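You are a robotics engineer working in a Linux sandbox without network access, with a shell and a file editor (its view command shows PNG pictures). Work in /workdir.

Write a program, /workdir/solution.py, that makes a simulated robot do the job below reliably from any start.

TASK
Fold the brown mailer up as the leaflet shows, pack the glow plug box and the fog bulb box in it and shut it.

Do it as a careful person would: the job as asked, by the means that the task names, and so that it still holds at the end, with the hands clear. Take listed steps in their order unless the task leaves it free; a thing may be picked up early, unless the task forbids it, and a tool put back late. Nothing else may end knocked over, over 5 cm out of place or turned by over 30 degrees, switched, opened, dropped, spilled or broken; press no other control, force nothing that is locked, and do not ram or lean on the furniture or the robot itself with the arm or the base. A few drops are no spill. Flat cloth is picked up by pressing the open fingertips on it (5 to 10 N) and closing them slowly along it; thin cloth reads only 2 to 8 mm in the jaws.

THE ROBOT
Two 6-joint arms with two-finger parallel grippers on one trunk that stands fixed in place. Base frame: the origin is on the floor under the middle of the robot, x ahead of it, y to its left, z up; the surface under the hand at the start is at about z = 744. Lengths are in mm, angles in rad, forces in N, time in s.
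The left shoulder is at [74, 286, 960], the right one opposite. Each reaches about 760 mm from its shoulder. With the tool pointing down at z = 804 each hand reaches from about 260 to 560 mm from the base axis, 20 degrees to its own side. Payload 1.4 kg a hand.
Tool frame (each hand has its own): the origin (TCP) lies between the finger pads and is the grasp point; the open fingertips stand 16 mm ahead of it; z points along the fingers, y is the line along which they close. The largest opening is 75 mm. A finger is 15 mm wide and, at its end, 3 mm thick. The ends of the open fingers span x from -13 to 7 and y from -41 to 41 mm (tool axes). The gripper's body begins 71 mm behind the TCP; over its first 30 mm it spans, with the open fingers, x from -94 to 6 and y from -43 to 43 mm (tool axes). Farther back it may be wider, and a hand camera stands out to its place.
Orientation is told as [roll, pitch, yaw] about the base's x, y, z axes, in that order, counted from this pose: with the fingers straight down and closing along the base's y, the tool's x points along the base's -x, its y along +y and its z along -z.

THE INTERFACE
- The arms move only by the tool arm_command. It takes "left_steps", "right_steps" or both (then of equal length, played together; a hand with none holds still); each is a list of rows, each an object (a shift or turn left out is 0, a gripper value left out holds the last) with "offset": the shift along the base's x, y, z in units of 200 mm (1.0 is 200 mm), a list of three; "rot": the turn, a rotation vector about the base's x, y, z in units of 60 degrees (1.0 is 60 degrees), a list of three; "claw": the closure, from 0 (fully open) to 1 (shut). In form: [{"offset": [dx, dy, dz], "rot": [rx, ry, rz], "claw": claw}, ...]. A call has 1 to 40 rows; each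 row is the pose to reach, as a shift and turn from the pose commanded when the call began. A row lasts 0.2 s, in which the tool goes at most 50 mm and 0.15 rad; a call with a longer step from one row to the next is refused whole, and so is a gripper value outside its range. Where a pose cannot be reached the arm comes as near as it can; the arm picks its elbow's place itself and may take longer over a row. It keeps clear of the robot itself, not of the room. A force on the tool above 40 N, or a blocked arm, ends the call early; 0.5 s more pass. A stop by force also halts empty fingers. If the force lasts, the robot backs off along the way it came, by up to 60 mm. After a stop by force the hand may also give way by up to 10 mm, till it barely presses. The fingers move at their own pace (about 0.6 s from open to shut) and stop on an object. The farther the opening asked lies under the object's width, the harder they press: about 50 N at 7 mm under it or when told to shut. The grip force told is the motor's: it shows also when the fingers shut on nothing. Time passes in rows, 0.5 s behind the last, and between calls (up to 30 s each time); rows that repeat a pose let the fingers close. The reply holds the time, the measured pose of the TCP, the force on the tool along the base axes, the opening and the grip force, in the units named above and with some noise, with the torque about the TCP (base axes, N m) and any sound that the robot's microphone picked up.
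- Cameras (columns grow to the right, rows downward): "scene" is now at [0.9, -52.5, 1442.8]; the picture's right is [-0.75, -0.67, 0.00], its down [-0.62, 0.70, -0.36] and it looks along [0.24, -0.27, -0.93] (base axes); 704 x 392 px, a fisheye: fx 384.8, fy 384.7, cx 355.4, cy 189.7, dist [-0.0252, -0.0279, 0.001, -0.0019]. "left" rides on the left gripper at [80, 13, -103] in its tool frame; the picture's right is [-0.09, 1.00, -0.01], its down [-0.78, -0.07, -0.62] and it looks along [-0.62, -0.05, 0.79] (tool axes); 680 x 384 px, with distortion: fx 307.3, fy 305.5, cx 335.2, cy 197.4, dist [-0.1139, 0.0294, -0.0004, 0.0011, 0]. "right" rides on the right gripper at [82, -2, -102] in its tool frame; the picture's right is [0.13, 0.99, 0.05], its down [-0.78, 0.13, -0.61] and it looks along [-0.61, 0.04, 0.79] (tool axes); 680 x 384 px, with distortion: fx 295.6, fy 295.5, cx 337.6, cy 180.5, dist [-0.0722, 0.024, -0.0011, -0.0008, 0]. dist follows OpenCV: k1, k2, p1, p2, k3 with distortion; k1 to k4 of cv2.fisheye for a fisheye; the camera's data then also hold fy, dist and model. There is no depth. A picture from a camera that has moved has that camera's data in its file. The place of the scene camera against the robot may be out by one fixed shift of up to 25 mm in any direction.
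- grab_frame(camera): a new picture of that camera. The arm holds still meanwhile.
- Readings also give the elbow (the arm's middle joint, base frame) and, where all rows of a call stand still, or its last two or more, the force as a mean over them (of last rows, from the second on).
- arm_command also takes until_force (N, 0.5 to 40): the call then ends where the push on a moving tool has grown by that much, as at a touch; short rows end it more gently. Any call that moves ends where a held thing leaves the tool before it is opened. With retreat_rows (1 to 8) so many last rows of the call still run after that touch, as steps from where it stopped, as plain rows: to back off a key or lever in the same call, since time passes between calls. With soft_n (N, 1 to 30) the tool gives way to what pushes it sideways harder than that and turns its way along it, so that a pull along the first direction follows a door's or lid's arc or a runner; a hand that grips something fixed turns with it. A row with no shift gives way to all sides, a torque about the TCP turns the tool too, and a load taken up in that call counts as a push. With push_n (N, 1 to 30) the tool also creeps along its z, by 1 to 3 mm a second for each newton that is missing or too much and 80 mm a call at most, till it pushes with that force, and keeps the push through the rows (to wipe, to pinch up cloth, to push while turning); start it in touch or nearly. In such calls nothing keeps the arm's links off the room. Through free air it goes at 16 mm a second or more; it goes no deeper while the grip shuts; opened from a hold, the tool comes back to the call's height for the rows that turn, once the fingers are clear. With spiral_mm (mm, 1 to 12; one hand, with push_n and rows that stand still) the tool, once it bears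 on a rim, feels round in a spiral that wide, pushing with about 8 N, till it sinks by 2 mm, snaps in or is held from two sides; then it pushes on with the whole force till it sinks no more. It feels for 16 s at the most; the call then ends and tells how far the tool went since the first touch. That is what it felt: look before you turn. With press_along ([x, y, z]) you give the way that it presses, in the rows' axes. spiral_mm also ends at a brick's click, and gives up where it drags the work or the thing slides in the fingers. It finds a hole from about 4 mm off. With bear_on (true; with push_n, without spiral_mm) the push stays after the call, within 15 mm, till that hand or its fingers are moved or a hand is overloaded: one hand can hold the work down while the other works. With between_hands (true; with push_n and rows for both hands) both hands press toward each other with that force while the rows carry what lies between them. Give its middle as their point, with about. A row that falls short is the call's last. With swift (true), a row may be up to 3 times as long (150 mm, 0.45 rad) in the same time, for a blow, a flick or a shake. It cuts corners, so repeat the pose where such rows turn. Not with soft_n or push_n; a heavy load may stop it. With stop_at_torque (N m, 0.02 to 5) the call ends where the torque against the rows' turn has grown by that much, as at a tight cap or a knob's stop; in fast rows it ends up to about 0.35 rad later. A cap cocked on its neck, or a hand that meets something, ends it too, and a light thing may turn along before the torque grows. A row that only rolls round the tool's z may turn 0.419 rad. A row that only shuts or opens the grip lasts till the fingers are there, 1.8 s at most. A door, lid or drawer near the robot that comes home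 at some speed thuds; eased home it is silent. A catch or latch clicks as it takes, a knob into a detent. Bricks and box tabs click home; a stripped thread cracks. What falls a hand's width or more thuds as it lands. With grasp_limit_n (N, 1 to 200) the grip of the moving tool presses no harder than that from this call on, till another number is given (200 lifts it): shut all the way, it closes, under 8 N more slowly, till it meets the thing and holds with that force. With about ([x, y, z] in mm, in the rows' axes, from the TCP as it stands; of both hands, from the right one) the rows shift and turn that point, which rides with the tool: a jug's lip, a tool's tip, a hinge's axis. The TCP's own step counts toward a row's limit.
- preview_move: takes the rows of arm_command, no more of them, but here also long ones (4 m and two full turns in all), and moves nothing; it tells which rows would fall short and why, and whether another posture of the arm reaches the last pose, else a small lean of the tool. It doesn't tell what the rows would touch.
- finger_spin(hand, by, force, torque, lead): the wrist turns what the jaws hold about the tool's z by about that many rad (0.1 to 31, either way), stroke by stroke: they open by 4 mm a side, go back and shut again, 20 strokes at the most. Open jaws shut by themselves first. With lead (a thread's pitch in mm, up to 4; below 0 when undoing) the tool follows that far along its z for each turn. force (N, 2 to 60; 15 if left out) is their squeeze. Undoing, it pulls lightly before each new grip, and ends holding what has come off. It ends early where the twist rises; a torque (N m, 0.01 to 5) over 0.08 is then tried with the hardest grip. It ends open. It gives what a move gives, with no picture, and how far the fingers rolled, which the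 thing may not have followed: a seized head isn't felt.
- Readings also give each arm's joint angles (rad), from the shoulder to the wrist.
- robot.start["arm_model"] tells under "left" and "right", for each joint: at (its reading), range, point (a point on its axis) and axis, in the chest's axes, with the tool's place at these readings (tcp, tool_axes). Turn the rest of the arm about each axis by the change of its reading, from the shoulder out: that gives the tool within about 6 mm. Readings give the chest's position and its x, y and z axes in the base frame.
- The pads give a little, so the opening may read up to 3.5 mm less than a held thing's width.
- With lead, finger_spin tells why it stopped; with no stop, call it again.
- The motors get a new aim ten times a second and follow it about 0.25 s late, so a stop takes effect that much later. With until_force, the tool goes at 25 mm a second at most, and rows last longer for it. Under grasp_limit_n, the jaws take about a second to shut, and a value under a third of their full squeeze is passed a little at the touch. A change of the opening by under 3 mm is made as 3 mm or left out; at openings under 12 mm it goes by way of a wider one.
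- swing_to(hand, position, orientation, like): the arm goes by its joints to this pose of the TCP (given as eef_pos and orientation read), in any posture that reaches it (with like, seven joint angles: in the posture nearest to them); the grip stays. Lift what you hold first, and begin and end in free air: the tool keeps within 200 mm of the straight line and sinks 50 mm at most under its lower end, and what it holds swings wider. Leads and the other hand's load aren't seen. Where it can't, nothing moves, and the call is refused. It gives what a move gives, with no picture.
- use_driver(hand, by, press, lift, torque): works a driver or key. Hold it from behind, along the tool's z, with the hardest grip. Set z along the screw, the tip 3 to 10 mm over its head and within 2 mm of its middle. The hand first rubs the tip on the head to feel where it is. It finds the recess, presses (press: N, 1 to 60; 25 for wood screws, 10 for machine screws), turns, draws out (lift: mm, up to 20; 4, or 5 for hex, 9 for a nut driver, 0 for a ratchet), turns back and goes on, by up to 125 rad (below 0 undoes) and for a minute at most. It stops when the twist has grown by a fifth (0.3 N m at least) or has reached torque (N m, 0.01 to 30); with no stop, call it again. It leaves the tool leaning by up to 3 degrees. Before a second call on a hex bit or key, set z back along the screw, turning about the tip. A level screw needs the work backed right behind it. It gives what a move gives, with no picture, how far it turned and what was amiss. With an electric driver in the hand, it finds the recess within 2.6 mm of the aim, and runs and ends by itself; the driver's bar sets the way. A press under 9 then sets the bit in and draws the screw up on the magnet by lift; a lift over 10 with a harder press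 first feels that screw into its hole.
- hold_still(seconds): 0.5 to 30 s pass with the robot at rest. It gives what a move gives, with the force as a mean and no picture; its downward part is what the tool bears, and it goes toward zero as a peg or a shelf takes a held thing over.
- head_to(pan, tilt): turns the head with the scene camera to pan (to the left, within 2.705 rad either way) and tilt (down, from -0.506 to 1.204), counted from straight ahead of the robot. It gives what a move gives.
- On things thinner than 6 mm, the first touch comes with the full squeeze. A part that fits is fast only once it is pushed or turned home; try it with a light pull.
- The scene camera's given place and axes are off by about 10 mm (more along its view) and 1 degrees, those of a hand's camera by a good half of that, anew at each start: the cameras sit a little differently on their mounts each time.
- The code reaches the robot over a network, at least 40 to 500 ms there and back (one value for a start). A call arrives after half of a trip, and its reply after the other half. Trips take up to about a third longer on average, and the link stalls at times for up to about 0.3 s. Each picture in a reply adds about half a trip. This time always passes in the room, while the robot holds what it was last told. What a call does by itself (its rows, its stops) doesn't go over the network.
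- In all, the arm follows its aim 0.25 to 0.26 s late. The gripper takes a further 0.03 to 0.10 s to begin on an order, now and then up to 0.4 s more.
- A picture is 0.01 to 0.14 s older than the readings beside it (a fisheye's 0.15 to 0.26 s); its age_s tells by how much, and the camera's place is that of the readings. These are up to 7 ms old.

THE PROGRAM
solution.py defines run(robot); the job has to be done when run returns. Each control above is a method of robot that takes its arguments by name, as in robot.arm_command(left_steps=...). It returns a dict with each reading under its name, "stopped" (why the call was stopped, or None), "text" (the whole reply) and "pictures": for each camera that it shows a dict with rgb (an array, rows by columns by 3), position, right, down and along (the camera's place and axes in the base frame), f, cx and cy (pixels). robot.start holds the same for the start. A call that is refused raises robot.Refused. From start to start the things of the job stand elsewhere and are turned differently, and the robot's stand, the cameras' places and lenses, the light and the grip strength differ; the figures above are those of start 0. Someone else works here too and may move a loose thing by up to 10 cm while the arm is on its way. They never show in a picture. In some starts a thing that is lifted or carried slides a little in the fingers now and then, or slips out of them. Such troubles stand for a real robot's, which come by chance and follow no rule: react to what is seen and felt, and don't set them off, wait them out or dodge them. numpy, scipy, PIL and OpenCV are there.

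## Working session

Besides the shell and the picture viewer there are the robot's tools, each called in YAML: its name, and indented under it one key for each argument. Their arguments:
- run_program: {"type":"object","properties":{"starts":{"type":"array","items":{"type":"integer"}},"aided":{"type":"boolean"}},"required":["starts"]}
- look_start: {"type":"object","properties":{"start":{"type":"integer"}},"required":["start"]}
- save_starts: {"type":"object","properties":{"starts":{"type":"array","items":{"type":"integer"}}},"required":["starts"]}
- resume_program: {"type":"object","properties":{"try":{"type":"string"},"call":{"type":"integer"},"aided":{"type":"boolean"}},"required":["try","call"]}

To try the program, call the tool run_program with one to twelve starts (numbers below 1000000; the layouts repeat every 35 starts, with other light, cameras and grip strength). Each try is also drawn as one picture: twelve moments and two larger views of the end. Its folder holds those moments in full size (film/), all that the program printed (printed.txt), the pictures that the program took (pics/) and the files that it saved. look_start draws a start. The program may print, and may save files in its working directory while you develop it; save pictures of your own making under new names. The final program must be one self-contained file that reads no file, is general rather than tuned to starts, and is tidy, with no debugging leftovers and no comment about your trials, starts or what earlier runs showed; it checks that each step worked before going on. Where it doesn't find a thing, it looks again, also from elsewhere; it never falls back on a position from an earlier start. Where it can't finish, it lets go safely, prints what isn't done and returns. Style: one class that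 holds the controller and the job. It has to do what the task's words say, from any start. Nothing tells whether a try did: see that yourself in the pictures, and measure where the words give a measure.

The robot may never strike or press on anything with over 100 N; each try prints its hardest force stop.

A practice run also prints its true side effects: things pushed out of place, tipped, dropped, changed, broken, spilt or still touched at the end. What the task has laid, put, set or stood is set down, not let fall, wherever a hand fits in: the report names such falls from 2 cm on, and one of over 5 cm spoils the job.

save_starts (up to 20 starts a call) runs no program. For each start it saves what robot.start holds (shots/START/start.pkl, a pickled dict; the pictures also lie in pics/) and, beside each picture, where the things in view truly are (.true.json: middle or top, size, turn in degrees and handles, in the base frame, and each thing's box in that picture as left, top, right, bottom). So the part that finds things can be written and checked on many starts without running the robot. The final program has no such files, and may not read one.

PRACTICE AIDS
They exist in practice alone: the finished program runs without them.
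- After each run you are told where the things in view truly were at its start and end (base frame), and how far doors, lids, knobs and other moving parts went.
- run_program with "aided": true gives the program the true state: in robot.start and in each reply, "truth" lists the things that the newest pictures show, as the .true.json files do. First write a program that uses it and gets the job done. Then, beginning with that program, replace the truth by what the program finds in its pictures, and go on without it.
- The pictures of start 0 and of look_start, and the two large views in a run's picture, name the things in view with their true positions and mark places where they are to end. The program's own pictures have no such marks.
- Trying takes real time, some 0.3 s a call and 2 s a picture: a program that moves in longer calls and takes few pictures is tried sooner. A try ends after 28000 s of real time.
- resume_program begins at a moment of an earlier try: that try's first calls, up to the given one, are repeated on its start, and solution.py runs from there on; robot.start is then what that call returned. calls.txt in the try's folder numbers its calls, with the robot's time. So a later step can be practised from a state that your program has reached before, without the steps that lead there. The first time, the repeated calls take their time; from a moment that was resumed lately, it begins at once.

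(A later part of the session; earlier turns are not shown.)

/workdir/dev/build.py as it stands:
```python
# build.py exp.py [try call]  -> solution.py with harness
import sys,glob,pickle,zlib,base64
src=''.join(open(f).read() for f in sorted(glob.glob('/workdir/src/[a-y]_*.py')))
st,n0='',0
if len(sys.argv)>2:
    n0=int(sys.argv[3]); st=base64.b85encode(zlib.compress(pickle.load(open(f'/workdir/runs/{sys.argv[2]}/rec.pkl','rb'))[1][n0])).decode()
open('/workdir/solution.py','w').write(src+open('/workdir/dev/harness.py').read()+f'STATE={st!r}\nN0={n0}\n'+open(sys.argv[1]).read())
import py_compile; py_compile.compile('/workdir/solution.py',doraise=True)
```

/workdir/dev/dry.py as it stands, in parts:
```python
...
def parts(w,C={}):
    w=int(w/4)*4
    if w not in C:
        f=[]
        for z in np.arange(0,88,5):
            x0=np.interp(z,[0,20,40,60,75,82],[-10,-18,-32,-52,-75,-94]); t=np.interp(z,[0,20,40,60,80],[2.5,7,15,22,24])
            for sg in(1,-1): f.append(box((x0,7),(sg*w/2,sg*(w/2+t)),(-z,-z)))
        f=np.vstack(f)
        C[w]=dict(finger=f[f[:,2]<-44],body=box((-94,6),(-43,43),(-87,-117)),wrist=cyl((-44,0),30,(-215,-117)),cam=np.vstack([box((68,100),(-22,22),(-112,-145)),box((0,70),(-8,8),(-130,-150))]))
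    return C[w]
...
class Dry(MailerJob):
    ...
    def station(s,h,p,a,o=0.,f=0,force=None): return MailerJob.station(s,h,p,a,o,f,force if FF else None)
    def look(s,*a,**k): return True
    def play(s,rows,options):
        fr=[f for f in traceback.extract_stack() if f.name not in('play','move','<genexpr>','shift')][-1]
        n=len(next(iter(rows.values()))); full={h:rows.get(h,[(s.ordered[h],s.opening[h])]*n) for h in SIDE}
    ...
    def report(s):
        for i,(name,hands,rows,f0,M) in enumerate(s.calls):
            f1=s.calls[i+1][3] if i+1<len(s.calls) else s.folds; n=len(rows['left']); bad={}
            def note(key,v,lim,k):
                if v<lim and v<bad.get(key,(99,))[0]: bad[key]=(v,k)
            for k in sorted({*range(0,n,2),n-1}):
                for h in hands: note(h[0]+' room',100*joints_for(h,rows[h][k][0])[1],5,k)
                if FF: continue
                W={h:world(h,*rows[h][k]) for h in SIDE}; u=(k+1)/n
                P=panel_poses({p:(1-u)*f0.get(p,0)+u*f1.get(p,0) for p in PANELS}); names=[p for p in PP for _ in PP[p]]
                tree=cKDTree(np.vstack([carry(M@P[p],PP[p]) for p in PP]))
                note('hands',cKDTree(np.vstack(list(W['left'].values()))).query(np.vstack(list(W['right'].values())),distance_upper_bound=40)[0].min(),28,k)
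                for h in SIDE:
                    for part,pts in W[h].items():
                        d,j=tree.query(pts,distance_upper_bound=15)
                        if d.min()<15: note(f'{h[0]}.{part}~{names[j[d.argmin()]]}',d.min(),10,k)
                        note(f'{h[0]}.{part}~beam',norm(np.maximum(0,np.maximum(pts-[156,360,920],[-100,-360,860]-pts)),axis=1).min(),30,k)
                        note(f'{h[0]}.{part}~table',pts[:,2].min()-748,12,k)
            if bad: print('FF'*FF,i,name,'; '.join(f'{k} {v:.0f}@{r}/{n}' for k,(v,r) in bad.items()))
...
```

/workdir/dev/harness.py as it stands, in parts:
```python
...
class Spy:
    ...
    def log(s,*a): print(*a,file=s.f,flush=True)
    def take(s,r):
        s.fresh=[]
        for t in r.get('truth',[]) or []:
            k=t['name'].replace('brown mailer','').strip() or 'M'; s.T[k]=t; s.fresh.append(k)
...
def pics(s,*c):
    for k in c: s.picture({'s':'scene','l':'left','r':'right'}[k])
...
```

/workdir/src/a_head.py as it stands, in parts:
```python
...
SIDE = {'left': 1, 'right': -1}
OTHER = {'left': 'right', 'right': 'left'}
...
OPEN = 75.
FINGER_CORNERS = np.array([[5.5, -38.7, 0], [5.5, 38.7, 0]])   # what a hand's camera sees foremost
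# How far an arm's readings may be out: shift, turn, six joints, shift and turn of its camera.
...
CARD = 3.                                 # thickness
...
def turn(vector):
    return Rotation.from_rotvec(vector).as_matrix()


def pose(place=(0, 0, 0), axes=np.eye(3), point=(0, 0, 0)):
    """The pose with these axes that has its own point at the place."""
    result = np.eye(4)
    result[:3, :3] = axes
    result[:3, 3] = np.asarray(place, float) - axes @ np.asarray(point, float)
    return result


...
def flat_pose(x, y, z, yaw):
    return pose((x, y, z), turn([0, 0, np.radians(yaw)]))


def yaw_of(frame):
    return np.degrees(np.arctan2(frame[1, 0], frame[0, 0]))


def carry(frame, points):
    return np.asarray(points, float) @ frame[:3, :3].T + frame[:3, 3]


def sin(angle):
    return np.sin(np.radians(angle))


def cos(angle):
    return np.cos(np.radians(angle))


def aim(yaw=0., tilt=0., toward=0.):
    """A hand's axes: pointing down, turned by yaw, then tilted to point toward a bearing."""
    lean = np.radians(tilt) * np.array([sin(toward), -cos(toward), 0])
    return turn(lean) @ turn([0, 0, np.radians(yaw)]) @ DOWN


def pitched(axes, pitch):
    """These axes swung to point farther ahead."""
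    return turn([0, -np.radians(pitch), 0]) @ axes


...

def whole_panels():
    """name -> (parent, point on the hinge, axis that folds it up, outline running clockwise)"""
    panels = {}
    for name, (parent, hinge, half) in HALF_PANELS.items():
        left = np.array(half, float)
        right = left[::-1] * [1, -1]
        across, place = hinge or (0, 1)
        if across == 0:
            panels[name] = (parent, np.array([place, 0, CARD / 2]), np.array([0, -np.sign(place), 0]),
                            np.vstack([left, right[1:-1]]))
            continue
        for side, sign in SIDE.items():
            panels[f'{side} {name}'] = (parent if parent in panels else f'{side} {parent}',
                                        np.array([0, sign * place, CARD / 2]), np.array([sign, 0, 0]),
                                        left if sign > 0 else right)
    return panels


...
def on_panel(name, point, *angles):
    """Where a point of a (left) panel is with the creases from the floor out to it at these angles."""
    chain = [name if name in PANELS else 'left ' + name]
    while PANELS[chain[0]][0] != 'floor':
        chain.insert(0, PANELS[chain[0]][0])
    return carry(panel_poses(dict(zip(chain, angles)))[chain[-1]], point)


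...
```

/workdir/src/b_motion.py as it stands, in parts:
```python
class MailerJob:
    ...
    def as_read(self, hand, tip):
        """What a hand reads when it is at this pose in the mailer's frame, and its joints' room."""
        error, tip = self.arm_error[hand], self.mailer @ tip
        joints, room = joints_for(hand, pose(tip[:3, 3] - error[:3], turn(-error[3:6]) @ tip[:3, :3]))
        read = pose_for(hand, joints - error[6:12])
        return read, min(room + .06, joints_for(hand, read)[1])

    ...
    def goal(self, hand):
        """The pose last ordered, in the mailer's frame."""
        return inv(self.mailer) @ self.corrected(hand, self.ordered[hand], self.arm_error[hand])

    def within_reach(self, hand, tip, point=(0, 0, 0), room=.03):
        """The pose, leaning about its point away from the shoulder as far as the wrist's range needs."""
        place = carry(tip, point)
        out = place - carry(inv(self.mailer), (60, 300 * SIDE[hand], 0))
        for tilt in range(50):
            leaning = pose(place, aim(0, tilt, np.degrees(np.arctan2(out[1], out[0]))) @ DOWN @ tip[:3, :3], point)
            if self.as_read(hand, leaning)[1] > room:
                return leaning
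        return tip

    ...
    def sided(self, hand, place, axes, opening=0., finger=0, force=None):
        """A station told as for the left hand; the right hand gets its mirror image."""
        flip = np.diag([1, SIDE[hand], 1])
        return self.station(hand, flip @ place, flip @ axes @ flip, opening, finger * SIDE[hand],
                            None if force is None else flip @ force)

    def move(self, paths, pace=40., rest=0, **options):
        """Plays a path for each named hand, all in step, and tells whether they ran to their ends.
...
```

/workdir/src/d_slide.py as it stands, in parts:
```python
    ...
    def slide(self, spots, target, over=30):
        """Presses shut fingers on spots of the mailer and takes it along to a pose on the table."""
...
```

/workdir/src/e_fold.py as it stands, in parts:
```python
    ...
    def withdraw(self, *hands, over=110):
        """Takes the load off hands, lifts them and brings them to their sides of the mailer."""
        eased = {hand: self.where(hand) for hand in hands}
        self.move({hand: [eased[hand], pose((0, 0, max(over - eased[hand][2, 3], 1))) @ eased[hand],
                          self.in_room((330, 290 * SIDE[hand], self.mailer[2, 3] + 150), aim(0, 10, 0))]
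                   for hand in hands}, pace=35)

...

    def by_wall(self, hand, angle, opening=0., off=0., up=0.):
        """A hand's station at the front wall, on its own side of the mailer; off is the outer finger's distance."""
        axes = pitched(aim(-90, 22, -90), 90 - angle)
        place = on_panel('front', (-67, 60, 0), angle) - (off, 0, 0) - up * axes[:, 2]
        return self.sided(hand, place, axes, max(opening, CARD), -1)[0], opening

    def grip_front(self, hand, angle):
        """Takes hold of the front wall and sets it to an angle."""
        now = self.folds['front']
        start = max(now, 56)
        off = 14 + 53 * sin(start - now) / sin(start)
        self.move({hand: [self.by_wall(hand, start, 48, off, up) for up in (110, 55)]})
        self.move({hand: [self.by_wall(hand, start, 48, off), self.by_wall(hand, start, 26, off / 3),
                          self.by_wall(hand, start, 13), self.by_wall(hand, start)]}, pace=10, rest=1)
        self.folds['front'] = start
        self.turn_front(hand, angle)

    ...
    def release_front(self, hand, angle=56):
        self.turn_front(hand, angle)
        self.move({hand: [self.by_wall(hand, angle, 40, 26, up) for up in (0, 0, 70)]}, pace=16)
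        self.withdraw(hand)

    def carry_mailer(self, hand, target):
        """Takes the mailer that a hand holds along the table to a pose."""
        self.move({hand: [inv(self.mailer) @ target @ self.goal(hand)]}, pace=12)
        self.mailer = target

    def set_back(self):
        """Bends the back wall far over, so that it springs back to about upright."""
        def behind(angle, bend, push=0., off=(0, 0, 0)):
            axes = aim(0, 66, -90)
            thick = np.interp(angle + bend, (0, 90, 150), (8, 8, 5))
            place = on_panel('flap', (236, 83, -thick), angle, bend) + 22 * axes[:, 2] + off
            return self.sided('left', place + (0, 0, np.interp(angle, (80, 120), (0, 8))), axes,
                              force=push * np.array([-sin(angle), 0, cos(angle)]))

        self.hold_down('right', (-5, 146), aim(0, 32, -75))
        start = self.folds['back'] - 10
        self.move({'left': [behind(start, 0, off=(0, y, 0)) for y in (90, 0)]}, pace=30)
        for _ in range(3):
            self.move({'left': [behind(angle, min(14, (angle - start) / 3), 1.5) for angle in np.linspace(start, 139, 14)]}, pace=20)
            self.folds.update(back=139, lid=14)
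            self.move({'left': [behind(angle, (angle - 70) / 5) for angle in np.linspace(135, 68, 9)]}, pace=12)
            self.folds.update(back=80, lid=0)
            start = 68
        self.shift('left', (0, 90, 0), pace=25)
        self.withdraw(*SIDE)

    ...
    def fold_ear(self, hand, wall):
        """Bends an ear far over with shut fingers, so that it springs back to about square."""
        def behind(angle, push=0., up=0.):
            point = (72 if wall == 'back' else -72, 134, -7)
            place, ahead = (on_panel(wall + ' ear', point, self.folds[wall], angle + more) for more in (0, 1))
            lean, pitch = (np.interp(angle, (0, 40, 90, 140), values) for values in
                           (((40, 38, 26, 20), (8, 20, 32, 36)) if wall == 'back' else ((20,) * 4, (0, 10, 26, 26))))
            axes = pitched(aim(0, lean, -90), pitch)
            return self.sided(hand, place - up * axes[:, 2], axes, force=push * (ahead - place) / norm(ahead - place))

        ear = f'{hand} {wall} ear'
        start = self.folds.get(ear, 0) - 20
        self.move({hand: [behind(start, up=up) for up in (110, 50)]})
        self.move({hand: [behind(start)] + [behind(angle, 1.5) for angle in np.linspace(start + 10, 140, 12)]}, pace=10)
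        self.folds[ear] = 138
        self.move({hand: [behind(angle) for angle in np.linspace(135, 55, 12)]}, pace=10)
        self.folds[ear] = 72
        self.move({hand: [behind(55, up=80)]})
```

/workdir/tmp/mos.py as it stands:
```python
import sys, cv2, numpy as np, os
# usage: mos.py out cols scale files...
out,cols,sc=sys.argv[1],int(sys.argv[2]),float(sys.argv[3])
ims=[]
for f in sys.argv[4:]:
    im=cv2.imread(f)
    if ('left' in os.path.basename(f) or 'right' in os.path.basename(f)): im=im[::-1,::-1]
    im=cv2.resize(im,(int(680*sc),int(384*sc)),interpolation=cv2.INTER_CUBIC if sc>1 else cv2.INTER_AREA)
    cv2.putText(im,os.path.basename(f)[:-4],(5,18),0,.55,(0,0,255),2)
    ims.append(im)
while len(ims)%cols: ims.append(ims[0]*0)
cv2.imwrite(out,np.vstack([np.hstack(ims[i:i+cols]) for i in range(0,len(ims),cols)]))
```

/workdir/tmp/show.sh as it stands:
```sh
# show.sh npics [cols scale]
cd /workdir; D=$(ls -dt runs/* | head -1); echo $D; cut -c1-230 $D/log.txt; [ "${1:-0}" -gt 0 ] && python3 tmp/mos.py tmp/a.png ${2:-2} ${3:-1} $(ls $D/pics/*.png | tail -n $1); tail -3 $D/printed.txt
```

View /workdir/tmp/a.png

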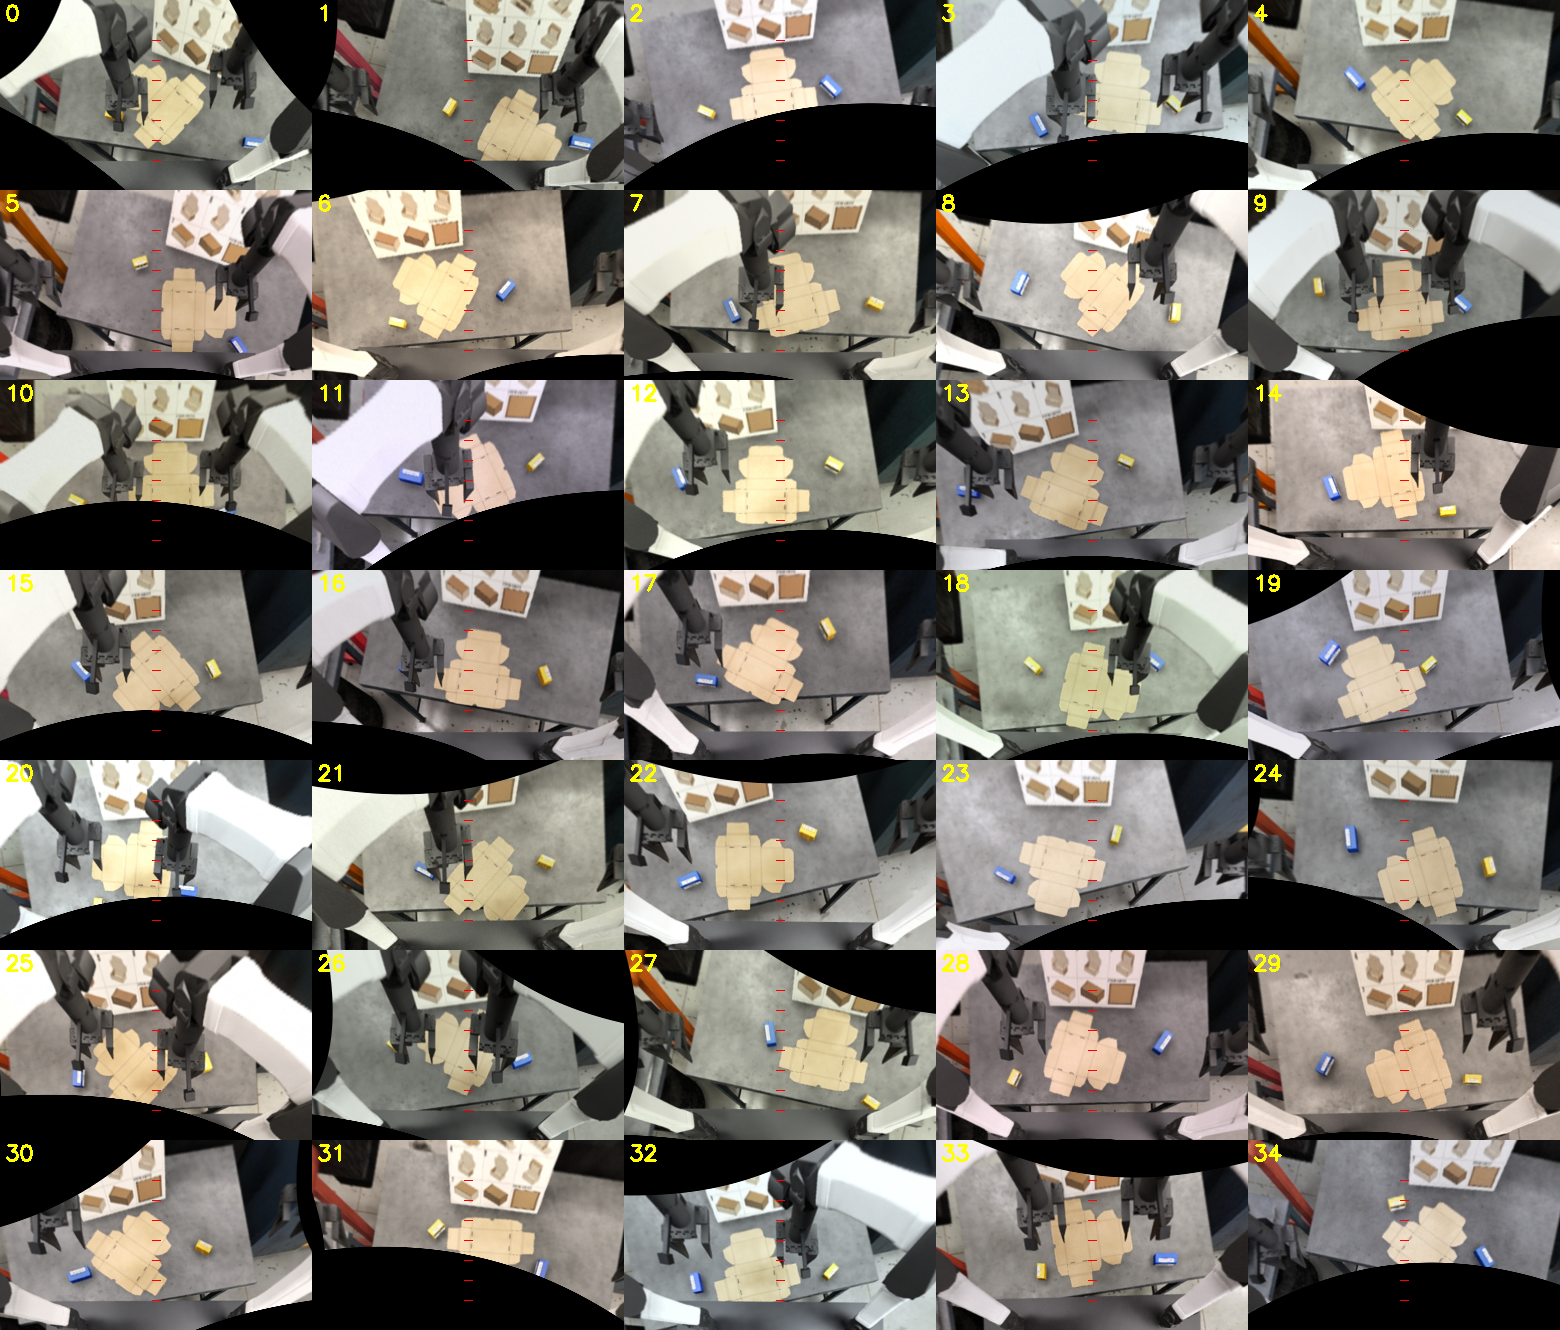

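```bash
cd /workdir
python3 - <<'E'
s=open('src/a_head.py').read()
s=s.replace("FINGER_CORNERS =","HAND_BALLS = np.array([[84, 0, -128, 31], [-44, 0, -100, 64], [-44, 0, -182, 45]])   # camera, body, wrist\nFINGER_CORNERS =",1)
s=s.replace('''def whole_panels():''','''def beam_room(tip):
    """How far a hand at this pose stays from the beam that carries the arms."""
    x, _, z = carry(tip, HAND_BALLS[:, :3]).T
    return min(np.hypot(np.maximum(x - 156, 0), np.maximum(abs(z - 890) - 30, 0)) - HAND_BALLS[:, 3])


def whole_panels():''')
open('src/a_head.py','w').write(s)
s=open('src/b_motion.py').read()
s=s.replace('''        """The pose, leaning about its point away from the shoulder as far as the wrist's range needs."""
        place = carry(tip, point)
''','''        """The pose, leaning about its point as far as the robot's beam and the wrist's range demand."""
        place = carry(tip, point)
        for _ in range(40):
            if beam_room(self.as_read(hand, tip)[0]) > 20:
                break
            tip = pose(place, turn(.015 * self.mailer[1, :3]) @ tip[:3, :3], point)
''')
open('src/b_motion.py','w').write(s)
s=open('src/e_fold.py').read()
s=s.replace('''        axes = pitched(aim(-90, 22, -90), 90 - angle)
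        place = on_panel('front', (-67, 60, 0), angle) - (off, 0, 0) - up * axes[:, 2]
''','''        axes = pitched(aim(-90, 22, -90), (90 - angle) * (1 - up / 110))
        place = on_panel('front', (-67, 60, 0), angle) + (-off - min(up, 45) * cos(angle), 0, up)
''')
s=s.replace("off, up) for up in (110, 55)]})","off, up) for up in (110, 45)]})")
s=s.replace("self.move({hand: [self.by_wall(hand, start, 48, off), self","self.move({hand: [self.by_wall(hand, start, 48, off), self")
s=s.replace("for up in (0, 0, 70)]}, pace=16)","for up in (0, 0, 45, 70)]}, pace=16)")
i=s.index("    def carry_mailer("); j=s.index("    def set_back(")
s=s[:i]+s[j:]
s=s.replace("for _ in range(3):\n            self.move({'left': [behind","for _ in range(5):\n            self.move({'left': [behind")
open('src/e_fold.py','w').write(s)
E
python3 dev/dry.py 350 32 "{}" "s.raise_front(); s.raise_back(); s.folds['front']=30; s.slide({'left':(-20,135),'right':(-20,-135)},flat_pose(410,0,748,0),70); s.withdraw(*SIDE); s.set_back(); s.grip_front('right',80); s.fold_ear('left','back'); s.fold_ear('left','front'); s.withdraw('left'); s.release_front('right')" | cut -c1-150 | grep -v '[a-z] r.finger~front [0-9@/]*$'
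cat > tmp/e.py <<'E'
class Dev(MailerJob):
    def main(s):
        s.slide({'left':(-20,135),'right':(-20,-135)},flat_pose(418,0,s.mailer[2,3],-4),70); s.withdraw(*SIDE); s.look(); log(s.mailer[:3,3],yaw_of(s.mailer)); s.set_back(); s.look()
        for h in ('left','right'):
            s.grip_front(OTHER[h],80); s.look(); s.fold_ear(h,'back'); s.fold_ear(h,'front'); s.withdraw(h); s.look()
            if h=='left': s.release_front('right'); s.look()
E
python3 dev/build.py tmp/e.py 044_start10 115
```

```text
X 350.0
 9 raise_front r.cam~beam 20@2/18; r.finger~right front ear 9@12/18
 10 raise_front r.finger~right front ear 7@4/14
 13 raise_front r.cam~beam 25@2/18
 25 raise_back r.cam~beam 24@0/9
 34 slide l.finger~left wing 1@16/21; l.body~left wing 1@14/21; l.body~lid 1@16/21; r.finger~right front ear 5@20/21; l.finger~lid 0@18/21; l.body~fla
 35 slide l.finger~left wing 1@0/7; l.body~lid 1@0/7; r.finger~right front ear 5@0/7; l.body~flap 0@2/7
 40 set_back l room 5@4/28
 53 grip_front r.j5~beam 25@4/11; r.finger~front 2@8/11
FF 40 set_back l room 5@4/28
```

resume_program:
  try: "044_start10"
  call: 115
  aided: true

```text
start 10: the program ran to its end; ended at 413 s after 53 calls; force stops 0; side effects: pk mailer front is still touched; picture: runs/045_start10/film.png
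truly, at the start (base frame, mm): brown mailer middle [429.0, -73.0, 749.0], turned -90.0 degrees; glow plug box middle [341.0, -331.0, 760.0], turned 115.0 degrees; brown mailer inside top [433.0, -73.0, 751.0], turned -90.0 degrees; fog bulb box middle [407.0, 386.0, 761.0], turned -118.0 degrees; brown mailer right front ear middle [348.0, -193.0, 749.0], turned to -0.0 degrees (shut 90.0, open 0.0); brown mailer left front ear middle [347.0, 46.0, 749.0], turned to -0.0 degrees (shut 90.0, open 0.0); brown mailer right outer wall middle [430.0, -198.0, 749.0], turned to -0.0 degrees (shut 90.0, open 0.0); brown mailer right wall top middle [430.0, -228.0, 749.0], turned to 0.0 degrees (shut 90.0, open 0.0); brown mailer right inner wall middle [430.0, -258.0, 749.0], turned to 0.0 degrees (shut 90.0, open 0.0); brown mailer left inner wall middle [429.0, 111.0, 749.0], turned to 0.0 degrees (shut 90.0, open 0.0); brown mailer left wall top middle [429.0, 81.0, 749.0], turned to 0.0 degrees (shut 90.0, open 0.0); brown mailer left outer wall middle [429.0, 52.0, 749.0], turned to -0.0 degrees (shut 90.0, open 0.0); brown mailer front wall middle [347.0, -74.0, 749.0], turned to 0.0 degrees (shut 90.0, open 0.0); brown mailer right back ear middle [511.0, -193.0, 749.0], turned to 0.0 degrees (shut 90.0, open 0.0); brown mailer left back ear middle [511.0, 46.0, 749.0], turned to 0.0 degrees (shut 90.0, open 0.0); brown mailer back wall middle [512.0, -73.0, 749.0], turned to -0.0 degrees (shut 90.0, open 0.0)
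truly, at the end (base frame, mm): brown mailer middle [501.0, 23.0, 749.0], turned -85.0 degrees; glow plug box middle [341.0, -331.0, 760.0], turned 115.0 degrees; brown mailer inside top [505.0, 23.0, 751.0], turned -85.0 degrees; fog bulb box middle [407.0, 386.0, 761.0], turned -118.0 degrees; brown mailer left front ear middle [453.0, 116.0, 781.0], turned to 86.1 degrees (shut 90.0, open 0.0); brown mailer front wall middle [437.0, 18.0, 774.0], turned to 72.4 degrees (shut 90.0, open 0.0); brown mailer left outer wall middle [491.0, 147.0, 750.0], turned to 1.0 degrees (shut 90.0, open 0.0); brown mailer left wall top middle [488.0, 177.0, 750.0], turned to 0.4 degrees (shut 90.0, open 0.0); brown mailer left back ear middle [536.0, 135.0, 779.0], turned to 56.7 degrees (shut 90.0, open 0.0); brown mailer left inner wall middle [486.0, 206.0, 751.0], turned to -0.0 degrees (shut 90.0, open 0.0); brown mailer back wall middle [565.0, 28.0, 775.0], turned to 73.7 degrees (shut 90.0, open 0.0); brown mailer left lid wing middle [566.0, 129.0, 858.0], turned to 47.2 degrees (shut 90.0, open 0.0); brown mailer right front ear middle [469.0, -78.0, 781.0], turned to 84.2 degrees (shut 90.0, open 0.0); brown mailer lid middle [587.0, 30.0, 853.0], turned to 0.4 degrees (shut 90.0, open 0.0); brown mailer right outer wall middle [511.0, -102.0, 749.0], turned to 0.4 degrees (shut 90.0, open 0.0); brown mailer right back ear middle [554.0, -82.0, 779.0], turned to 55.9 degrees (shut 90.0, open 0.0)
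truly, parts that move: brown mailer right front ear turns from 90 (shut) to 0 (open) degrees: -0 at the start, -0 to 161.9 on the way, 84.2 at the end; brown mailer left front ear turns from 90 (shut) to 0 (open) degrees: -0 at the start, -0 to 164.8 on the way, 86.1 at the end; brown mailer right outer wall turns from 90 (shut) to 0 (open) degrees: -0 at the start, -0.1 to 1.9 on the way, 0.4 at the end; brown mailer right wall top turns from 90 (shut) to 0 (open) degrees: 0 at the start, 0 to 0.7 on the way, 0.6 at the end; brown mailer right inner wall turns from 90 (shut) to 0 (open) degrees: 0 at the start, 0 to 0 on the way, -0 at the end; brown mailer left inner wall turns from 90 (shut) to 0 (open) degrees: 0 at the start, 0 to 0 on the way, -0 at the end; brown mailer left wall top turns from 90 (shut) to 0 (open) degrees: 0 at the start, 0 to 0.5 on the way, 0.4 at the end; brown mailer left outer wall turns from 90 (shut) to 0 (open) degrees: -0 at the start, -0 to 1 on the way, 1 at the end
```

```bash
cd /workdir && sh tmp/show.sh 4 2 0.8
```

```text
runs/045_start10
116 l(-21 136 74) e(-1.3 1.2 -0.4) F(-2 0 1) w0 r(-21 -134 73) e(0.8 -0.5 0.2) F(0 -0 1) w0 M(-9 1 2|0/0) F=33 rfe=52
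117 l(127 83 -3) e(-22.0 14.6 5.9) F(-7 0 9) w0 r(-60 -117 -0) e(13.0 -6.9 3.1) F(6 -1 13) w0 M(20 -9 2|-23/0) B=32 rfe=52
118 l(105 97 73) e(-1.6 -0.2 -1.6) F(0 0 -0) w0 r(-47 -123 73) e(-0.8 -0.7 -2.7) F(0 1 -2) w0 M(20 -9 2|-23/0) B=32 rfe=52
119 l(-108 283 150) e(-1.3 1.1 -1.1) F(2 -0 1) w0 r(-68 -295 150) e(-1.9 0.0 -0.5) F(2 -0 0) w0 M(-32 1 2|11/0) F=33 rfe=52
[393.9   6.  745.5] 6.3910190526604715
121 r(-6 -146 27) e(-1.5 -2.0 0.5) F(-1 -0 1) w0 M(-8 -2 2|1/0) B=32 F=33 rfe=52
122 r(-16 -182 -24) e(5.6 31.4 24.2) F(1 -2 27) w0 M(-8 -2 2|1/0) B=32 F=33 rfe=52
123 l(211 63 82) e(0.4 -1.2 3.2) F(-6 1 2) w0 M(-8 -2 6|1/2) B=32 F=33 rfe=52 row=2
124 l(-97 64 101) e(2.5 -0.8 1.1) F(-0 -1 3) w0 M(-8 -2 2|1/0) F=33 L=15 rbe=-3 rfe=52
125 l(132 63 158) e(1.1 -0.1 0.2) F(-3 -2 -1) w0 M(-8 -2 2|1/0) B=71 F=33 rfe=52
126 l(-97 64 101) e(2.6 -0.3 1.4) F(1 -0 0) w0 M(-8 -2 2|1/0) F=33 L=14 rbe=-4 rfe=52
127 l(132 63 158) e(0.9 -0.4 -0.2) F(-3 -0 1) w0 M(-8 -2 2|1/0) B=76 F=33 rfe=52
128 l(-97 64 101) e(3.1 -0.0 1.5) F(-1 0 2) w0 M(-8 -2 2|1/0) F=33 L=14 rbe=-4 rfe=52
129 l(132 63 158) e(1.2 -0.1 -0.3) F(-3 0 0) w0 M(-8 -2 2|1/0) B=78 F=33 rfe=52
130 l(-97 64 101) e(2.4 -0.1 1.7) F(-0 0 2) w0 M(-8 -2 2|1/0) F=33 L=14 rbe=-4 rfe=52
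131 l(132 63 158) e(1.4 -0.5 -0.5) F(-3 0 0) w0 M(-8 -2 2|1/0) B=79 F=33 rfe=52
132 l(-97 64 101) e(2.6 -0.4 1.3) F(1 1 0) w0 M(-8 -2 2|1/0) F=33 L=14 rbe=-4 rfe=52
133 l(132 63 158) e(1.3 -0.3 -0.5) F(-3 -1 0) w0 M(-8 -2 2|1/0) B=80 F=33 rfe=52
134 l(132 153 158) e(0.7 0.7 -1.1) F(-3 -1 -0) w0 M(-8 -2 2|1/0) B=80 F=33 rfe=52
135 l(-32 289 150) e(-1.0 -0.5 -1.2) F(1 1 -0) w0 r(-96 -287 150) e(2.0 0.6 0.2) F(1 -0 1) w0 M(-9 -2 2|-0/0) rfe=52
137 r(-105 -61 66) e(-2.2 -0.1 -1.3) F(1 1 1) w48 M(-8 -3 2|-0/0) B=80 F=33 rfe=52
138 r(-62 -61 14) e(14.3 6.0 14.1) F(-3 -0 10) w2 M(25 3 2|-0/0) B=75 F=51 rfe=52
139 r(-58 -61 15) e(24.1 8.5 15.4) F(-5 -7 24) w2 M(29 6 2|-0/0) B=75 F=72 rfe=52
141 l(75 160 52) e(-2.1 1.3 -0.1) F(-2 -0 1) w0 M(-9 -3 2|0/0) F=72 rfe=52
142 l(32 66 33) e(-0.7 6.0 -1.8) F(-2 4 -0) w0 M(1 -10 2|-5/0) B=77 F=71 lbe=112 llw=96 rfe=52
143 l(33 124 28) e(1.6 -0.8 1.1) F(-2 -1 0) w0 M(1 -10 2|-5/0) F=71 lbe=57 llw=47 rfe=52
144 l(6 169 88) e(2.3 1.0 -1.7) F(2 -0 -1) w0 M(1 -9 2|-5/0) F=71 lbe=57 llw=47 rfe=52
145 l(-83 146 57) e(-2.6 0.6 0.9) F(0 -0 2) w0 M(1 -9 2|-5/0) B=75 F=71 lbe=57 rfe=52
146 l(-37 66 30) e(3.3 2.0 0.9) F(-2 3 1) w0 M(1 -9 2|-5/0) B=75 F=71 lbe=57 lfe=165 llw=47 rfe=52
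147 l(-37 124 27) e(0.9 -0.6 0.8) F(-2 1 1) w0 M(1 -9 2|-5/0) F=71 lbe=57 lfe=86 llw=47 rfe=52
148 l(-56 152 100) e(2.1 0.4 -1.1) F(1 -0 -1) w0 M(1 -9 2|-5/0) B=75 F=71 lbe=57 lfe=86 rfe=52
149 l(-71 279 150) e(-2.5 0.3 -1.7) F(0 0 -1) w0 M(1 -9 2|-5/0) B=75 F=71 lbe=57 lfe=86 rfe=52
151 r(-62 -61 14) e(12.3 10.8 14.6) F(0 1 5) w2 M(23 5 2|-1/0) B=74 F=51 lbe=57 lfe=86 rfe=52
152 r(-95 -61 87) e(-0.7 0.7 0.1) F(-2 -1 0) w40 M(21 4 2|-1/0) B=74 F=38 lfe=86 rfe=52
153 r(-116 -302 150) e(-0.1 0.6 0.0) F(-1 0 -0) w40 M(21 4 2|-1/0) F=38 lbe=57 lfe=86 llw=47 rfe=52
155 l(-100 61 66) e(-3.8 0.3 -3.0) F(2 -1 -0) w48 M(-8 -4 2|-0/0) B=74 F=38 lbe=57 lfe=86 llw=47 rfe=52
156 l(-62 61 14) e(12.7 -5.7 13.5) F(-2 -1 7) w2 M(22 -5 2|1/0) B=72 F=51 lbe=57 lfe=86 llw=47 rfe=52
157 l(-58 61 15) e(21.1 -6.5 16.0) F(-6 3 26) w2 M(24 -7 2|1/0) B=72 F=73 lbe=57 lfe=86 llw=47 rfe=52
159 r(76 -160 50) e(-0.2 -1.1 1.1) F(-4 1 1) w0 M(-8 -3 2|0/0) B=72 F=73 lbe=57 rfe=52
160 r(33 -66 34) e(-0.7 -5.0 -1.4) F(-2 -2 1) w0 M(1 5 2|4/0) B=74 F=72 lbe=57 rbe=110 rfe=52 rlw=41
161 r(34 -124 29) e(1.0 -0.1 0.9) F(-3 0 1) w0 M(1 4 2|4/0) B=74 F=72 lbe=57 rbe=56 rfe=52 rlw=41
162 r(7 -169 89) e(2.2 -1.6 -2.1) F(2 1 -1) w0 M(1 4 2|4/0) B=74 F=72 lbe=57 rbe=56 rfe=52 rlw=41
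163 r(-56 -150 69) e(-2.8 -0.2 2.3) F(-1 -0 2) w0 M(1 4 2|4/0) B=74 F=72 lbe=57 llw=47 rbe=56 rfe=52
164 r(-37 -66 29) e(3.7 -4.4 1.2) F(-1 -2 2) w0 M(1 4 2|4/0) B=74 F=72 lbe=57 rbe=56 rfe=162 rlw=41
165 r(-36 -124 27) e(0.4 -0.7 1.4) F(-0 0 -0) w0 M(1 4 2|4/0) B=74 F=72 lbe=57 rbe=56 rfe=84 rlw=41
166 r(-56 -152 100) e(2.0 -0.3 -1.0) F(1 -0 -1) w0 M(1 4 2|4/0) B=74 F=72 lbe=57 llw=47 rbe=56 rfe=84
167 r(-173 -308 150) e(-0.7 0.1 -0.4) F(-0 -0 -0) w0 M(1 4 2|4/0) B=74 F=72 lbe=57 llw=47 rbe=56 rfe=84 rlw=41
t= 412.8
```

```bash
cd /workdir && python3 - <<'E'
import cv2,numpy as np,glob
f=sorted(glob.glob('runs/045_start10/film/*.png')); print([x[-14:] for x in f]); 
print([l for l in open('runs/045_start10/calls.txt') if l.split()[0].rstrip(':.') in('141','142','143','159','160','161')])
a=cv2.imread('runs/044_start10/pics/151_scene.png')[120:290,60:230]; b=cv2.imread('runs/044_start10/pics/175_scene.png')[120:290,60:230]
cv2.imwrite('tmp/a.png',cv2.resize((255*(np.hstack([a,b])/255)**.6).astype('u1'),None,fx=3.5,fy=3.5,interpolation=cv2.INTER_CUBIC))
E
```

```text
['lm/00_127s.png', 'lm/01_145s.png', 'lm/02_176s.png', 'lm/03_201s.png', 'lm/04_228s.png', 'lm/05_250s.png', 'lm/06_284s.png', 'lm/07_320s.png', 'lm/08_337s.png', 'lm/09_365s.png', 'lm/10_409s.png', 'lm/11_413s.png']
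['141 339.1 s arm_command\n', '142 345.1 s arm_command\n', '143 348.4 s arm_command\n', '159 388.6 s arm_command\n', '160 394.5 s arm_command\n', '161 397.9 s arm_command\n']
```

View /workdir/tmp/a.png

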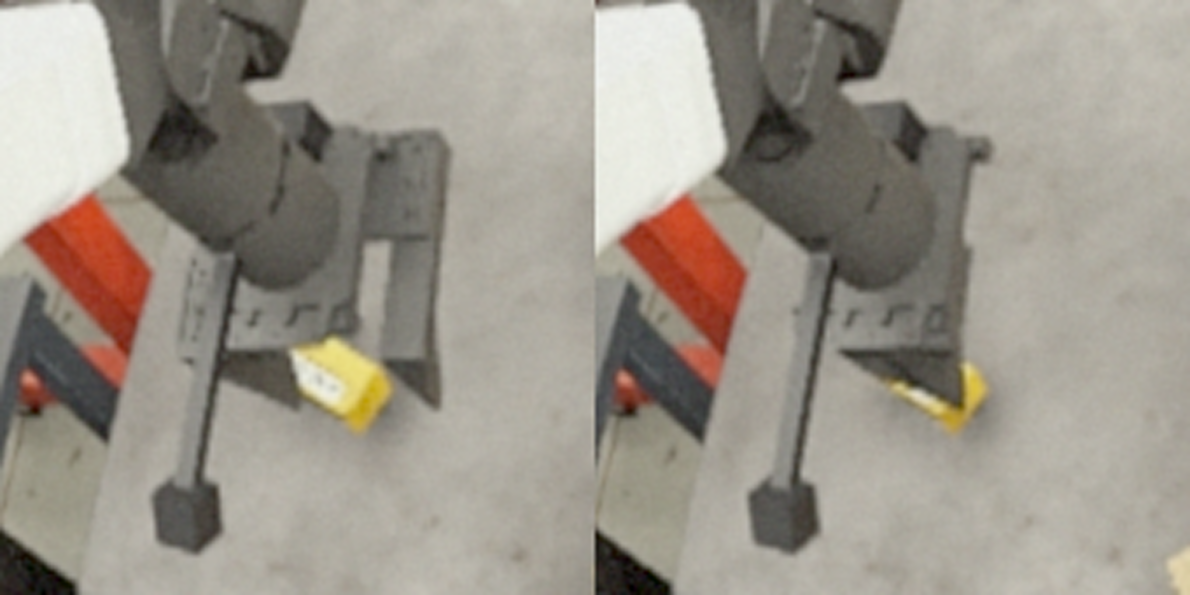

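```bash
cd /workdir && sed -i 's/\[2.5,7,15,22,24\]/[2.5,9,18,27,37]/' dev/dry.py
python3 - <<'E'
s=open('src/e_fold.py').read()
i=s.index("    def by_wall("); j=s.index("    def set_back(")
s=s[:i]+'''    def by_wall(self, hand, angle, opening=0., up=0., depth=27.):
        """A hand's station astride the front wall, on its own side of the mailer."""
        steep = max(angle, 56)
        axes = pitched(aim(-90, 22, -90), (90 - steep) * (1 - up / 110))
        place = on_panel('front', (-56.5 - depth, 60, CARD / 2), angle) - (0, 0, 4)
        place += (53 - depth) / 2 * sin(steep - angle) * np.array([-sin(steep), 0, -cos(steep)])
        place[2] = max(place[2] - opening / 2 * cos(steep), 7)
        return self.sided(hand, place + (-min(up, 45) * cos(steep), 0, up), axes, opening)

    def grip_front(self, hand, angle):
        """Takes hold of the front wall and sets it to an angle."""
        now = self.folds['front']
        self.move({hand: [self.by_wall(hand, now, 46, up) for up in (110, 45)]})
        self.folds['front'] = max(now, 56)
        self.move({hand: [self.by_wall(hand, now, opening) for opening in (46, 30, 17, 17)]
                   + [self.by_wall(hand, self.folds['front'])]}, pace=14, rest=1)
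        self.turn_front(hand, angle)

    def turn_front(self, hand, angle):
        self.move({hand: [self.by_wall(hand, step) for step in np.linspace(self.folds['front'], angle, 4)]}, pace=10)
        self.folds['front'] = angle

    def release_front(self, hand, angle=56):
        self.turn_front(hand, angle)
        self.move({hand: [self.by_wall(hand, angle - 12, 40, up) for up in (0, 0, 45, 70)]}, pace=16)
        self.withdraw(hand)

'''+s[j:]
s=s.replace('''            lean, pitch = (np.interp(angle, (0, 40, 90, 140), values) for values in
                           (((40, 38, 26, 20), (8, 20, 32, 36)) if wall == 'back' else ((20,) * 4, (0, 10, 26, 26))))
            axes = pitched(aim(0, lean, -90), pitch)
''','''            yaw = np.interp(angle, (0, 120), (0, 48))
            axes = aim(yaw, 48, yaw - 90) if wall == 'back' else pitched(aim(0, 20, -90), min(.75 * yaw, 26))
''')
s=s.replace("np.linspace(start + 10, 140, 12)","np.linspace(start + 10, 156, 14)").replace("self.folds[ear] = 138","self.folds[ear] = 156").replace("np.linspace(135, 55, 12)","np.linspace(150, 62, 12)").replace("behind(55, up=80)","behind(62, up=80)").replace("self.folds[ear] = 72","self.folds[ear] = 82")
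s+='''
    def rock_mailer(self, hand, angle):
        """Lifts the side of the mailer that is away from the hand that holds it."""
        edge = (0, 98 * SIDE[hand], 0)
        self.move({hand: [pose(edge, turn([-SIDE[hand] * np.radians(angle), 0, 0]), edge) @ self.goal(hand)]}, pace=10)

    def roll_side(self, hand):
        """Raises a side wall and rolls its inner half over the ears till its tabs take."""
        def at(y, z, lean, opening=0., push=(0, 0)):
            axes = pitched(aim(0, lean, -90), np.interp(lean, (25, 50), (28, 0)))
            return self.sided(hand, (-6, y, z), axes, opening, -1, (0, *push))

        self.move({hand: [at(235, z, 52) for z in (70, 20)]})
        self.rock_mailer(OTHER[hand], 9)
        self.move({hand: [at(228, 7, 52), at(188, 7, 52)]}, pace=12)
        self.rock_mailer(OTHER[hand], -9)
        self.move({hand: [at(*on_panel('outer', (0, 186, -4), angle)[1:], np.interp(angle, (30, 90), (52, 25)),
                             push=(-sin(angle), cos(angle))) for angle in range(10, 91, 10)]}, pace=14)
        self.folds[hand + ' outer'] = 90
        self.pics('s', hand[0])
        for part in ((20, 40, 60), (75, 90), (105, 120), (135, 150), (165, 178)):
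            way = []
            for angle in part:
                y, z = 95 - 34 * sin(angle) + 5 * cos(angle), 55 + 34 * cos(angle) + 5 * sin(angle)
                lean = np.interp(angle, (0, 60, 120, 170), (25, 18, 15, 0))
                way.append(at(y, z, lean, (100 - y) / cos(lean), (-3 * cos(angle), -2 * sin(angle))))
            self.move({hand: way}, pace=8)
            self.folds.update({hand + ' top': angle / 2, hand + ' inner': angle / 2})
            self.pics(hand[0])
        self.move({hand: [at(95, z, 0)]}, rest=2)
'''
open('src/e_fold.py','w').write(s)
s=open('dev/dry.py').read()
s=s.replace("    def look(s,*a,**k): return True\n","    def look(s,*a,**k): return True\n    pics=look\n").replace("if d.min()<15: note(","if d.min()<15 and (part,names[j[d.argmin()]])!=('finger','front'): note(")
open('dev/dry.py','w').write(s)
E
python3 dev/dry.py 410 0 "{'back':80,'front':33,'right front ear':50}" "s.grip_front('right',80); s.fold_ear('left','back'); s.fold_ear('left','front'); s.withdraw('left'); s.turn_front('right',90); s.roll_side('left')" | cut -c1-190
cat > tmp/e.py <<'E'
class Dev(MailerJob):
    def main(s):
        for h in ('left','right'):
            s.grip_front(OTHER[h],80); s.look(); s.fold_ear(h,'back'); s.fold_ear(h,'front'); s.withdraw(h); s.look()
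            if h=='left': s.release_front('right'); s.look()
E
python3 dev/build.py tmp/e.py 045_start10 136
```

```text
X 410.0
 1 grip_front r.wrist~beam 26@6/11; r.j5~beam 20@6/11
 22 roll_side l.finger~left top 5@2/4; hands 28@3/4
 23 roll_side l.finger~left top 7@2/4
```

```bash
cd /workdir && sed -i 's/\[-44, 0, -182, 45\]/[-44, 0, -182, 50]/' src/a_head.py && python3 dev/build.py tmp/e.py 045_start10 136
```

```text
(no output)
```

resume_program:
  try: "045_start10"
  call: 136
  aided: true

```text
start 10: the program ran to its end; ended at 415 s after 32 calls; force stops 1, the hardest at 40 N; side effects: pk mailer front is still touched; picture: runs/046_start10/film.png
truly, at the start (base frame, mm): brown mailer middle [429.0, -73.0, 749.0], turned -90.0 degrees; glow plug box middle [341.0, -331.0, 760.0], turned 115.0 degrees; brown mailer inside top [433.0, -73.0, 751.0], turned -90.0 degrees; fog bulb box middle [407.0, 386.0, 761.0], turned -118.0 degrees; brown mailer right front ear middle [348.0, -193.0, 749.0], turned to -0.0 degrees (shut 90.0, open 0.0); brown mailer left front ear middle [347.0, 46.0, 749.0], turned to -0.0 degrees (shut 90.0, open 0.0); brown mailer right outer wall middle [430.0, -198.0, 749.0], turned to -0.0 degrees (shut 90.0, open 0.0); brown mailer right wall top middle [430.0, -228.0, 749.0], turned to 0.0 degrees (shut 90.0, open 0.0); brown mailer right inner wall middle [430.0, -258.0, 749.0], turned to 0.0 degrees (shut 90.0, open 0.0); brown mailer left inner wall middle [429.0, 111.0, 749.0], turned to 0.0 degrees (shut 90.0, open 0.0); brown mailer left wall top middle [429.0, 81.0, 749.0], turned to 0.0 degrees (shut 90.0, open 0.0); brown mailer left outer wall middle [429.0, 52.0, 749.0],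 turned to -0.0 degrees (shut 90.0, open 0.0); brown mailer front wall middle [347.0, -74.0, 749.0], turned to 0.0 degrees (shut 90.0, open 0.0); brown mailer right back ear middle [511.0, -193.0, 749.0], turned to 0.0 degrees (shut 90.0, open 0.0); brown mailer left back ear middle [511.0, 46.0, 749.0], turned to 0.0 degrees (shut 90.0, open 0.0); brown mailer back wall middle [512.0, -73.0, 749.0], turned to -0.0 degrees (shut 90.0, open 0.0)
truly, at the end (base frame, mm): brown mailer middle [420.0, 11.0, 750.0], turned -85.0 degrees; glow plug box middle [341.0, -331.0, 760.0], turned 115.0 degrees; brown mailer inside top [424.0, 12.0, 751.0], turned -85.0 degrees; fog bulb box middle [407.0, 386.0, 761.0], turned -118.0 degrees; brown mailer front wall middle [358.0, 6.0, 776.0], turned to 77.4 degrees (shut 90.0, open 0.0); brown mailer left outer wall middle [408.0, 136.0, 750.0], turned to 0.3 degrees (shut 90.0, open 0.0); brown mailer left back ear middle [455.0, 115.0, 782.0], turned to 77.8 degrees (shut 90.0, open 0.0); brown mailer left wall top middle [406.0, 165.0, 750.0], turned to 0.4 degrees (shut 90.0, open 0.0); brown mailer left inner wall middle [403.0, 195.0, 751.0], turned to -0.0 degrees (shut 90.0, open 0.0); brown mailer back wall middle [486.0, 17.0, 774.0], turned to 67.0 degrees (shut 90.0, open 0.0); brown mailer right front ear middle [391.0, -89.0, 781.0], turned to 84.2 degrees (shut 90.0, open 0.0); brown mailer left lid wing middle [510.0, 126.0, 849.0], turned to 0.2 degrees (shut 90.0, open 0.0); brown mailer lid middle [519.0, 20.0, 848.0], turned to 0.2 degrees (shut 90.0, open 0.0); brown mailer right back ear middle [472.0, -82.0, 782.0], turned to 82.7 degrees (shut 90.0, open 0.0); brown mailer right outer wall middle [431.0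, -113.0, 750.0], turned to 0.6 degrees (shut 90.0, open 0.0); brown mailer right inner wall middle [436.0, -172.0, 751.0], turned to -0.0 degrees (shut 90.0, open 0.0)
truly, parts that move: brown mailer right front ear turns from 90 (shut) to 0 (open) degrees: -0 at the start, -0 to 160.5 on the way, 84.2 at the end; brown mailer left front ear turns from 90 (shut) to 0 (open) degrees: -0 at the start, -0 to 52.4 on the way, 45.9 at the end; brown mailer right outer wall turns from 90 (shut) to 0 (open) degrees: -0 at the start, -0.1 to 1.9 on the way, 0.6 at the end; brown mailer right wall top turns from 90 (shut) to 0 (open) degrees: 0 at the start, 0 to 0.7 on the way, 0.6 at the end; brown mailer right inner wall turns from 90 (shut) to 0 (open) degrees: 0 at the start, 0 to 0 on the way, -0 at the end; brown mailer left inner wall turns from 90 (shut) to 0 (open) degrees: 0 at the start, 0 to 0 on the way, -0 at the end; brown mailer left wall top turns from 90 (shut) to 0 (open) degrees: 0 at the start, 0 to 0.5 on the way, 0.4 at the end; brown mailer left outer wall turns from 90 (shut) to 0 (open) degrees: -0 at the start, -0 to 0.3 on the way, 0.3 at the end
```

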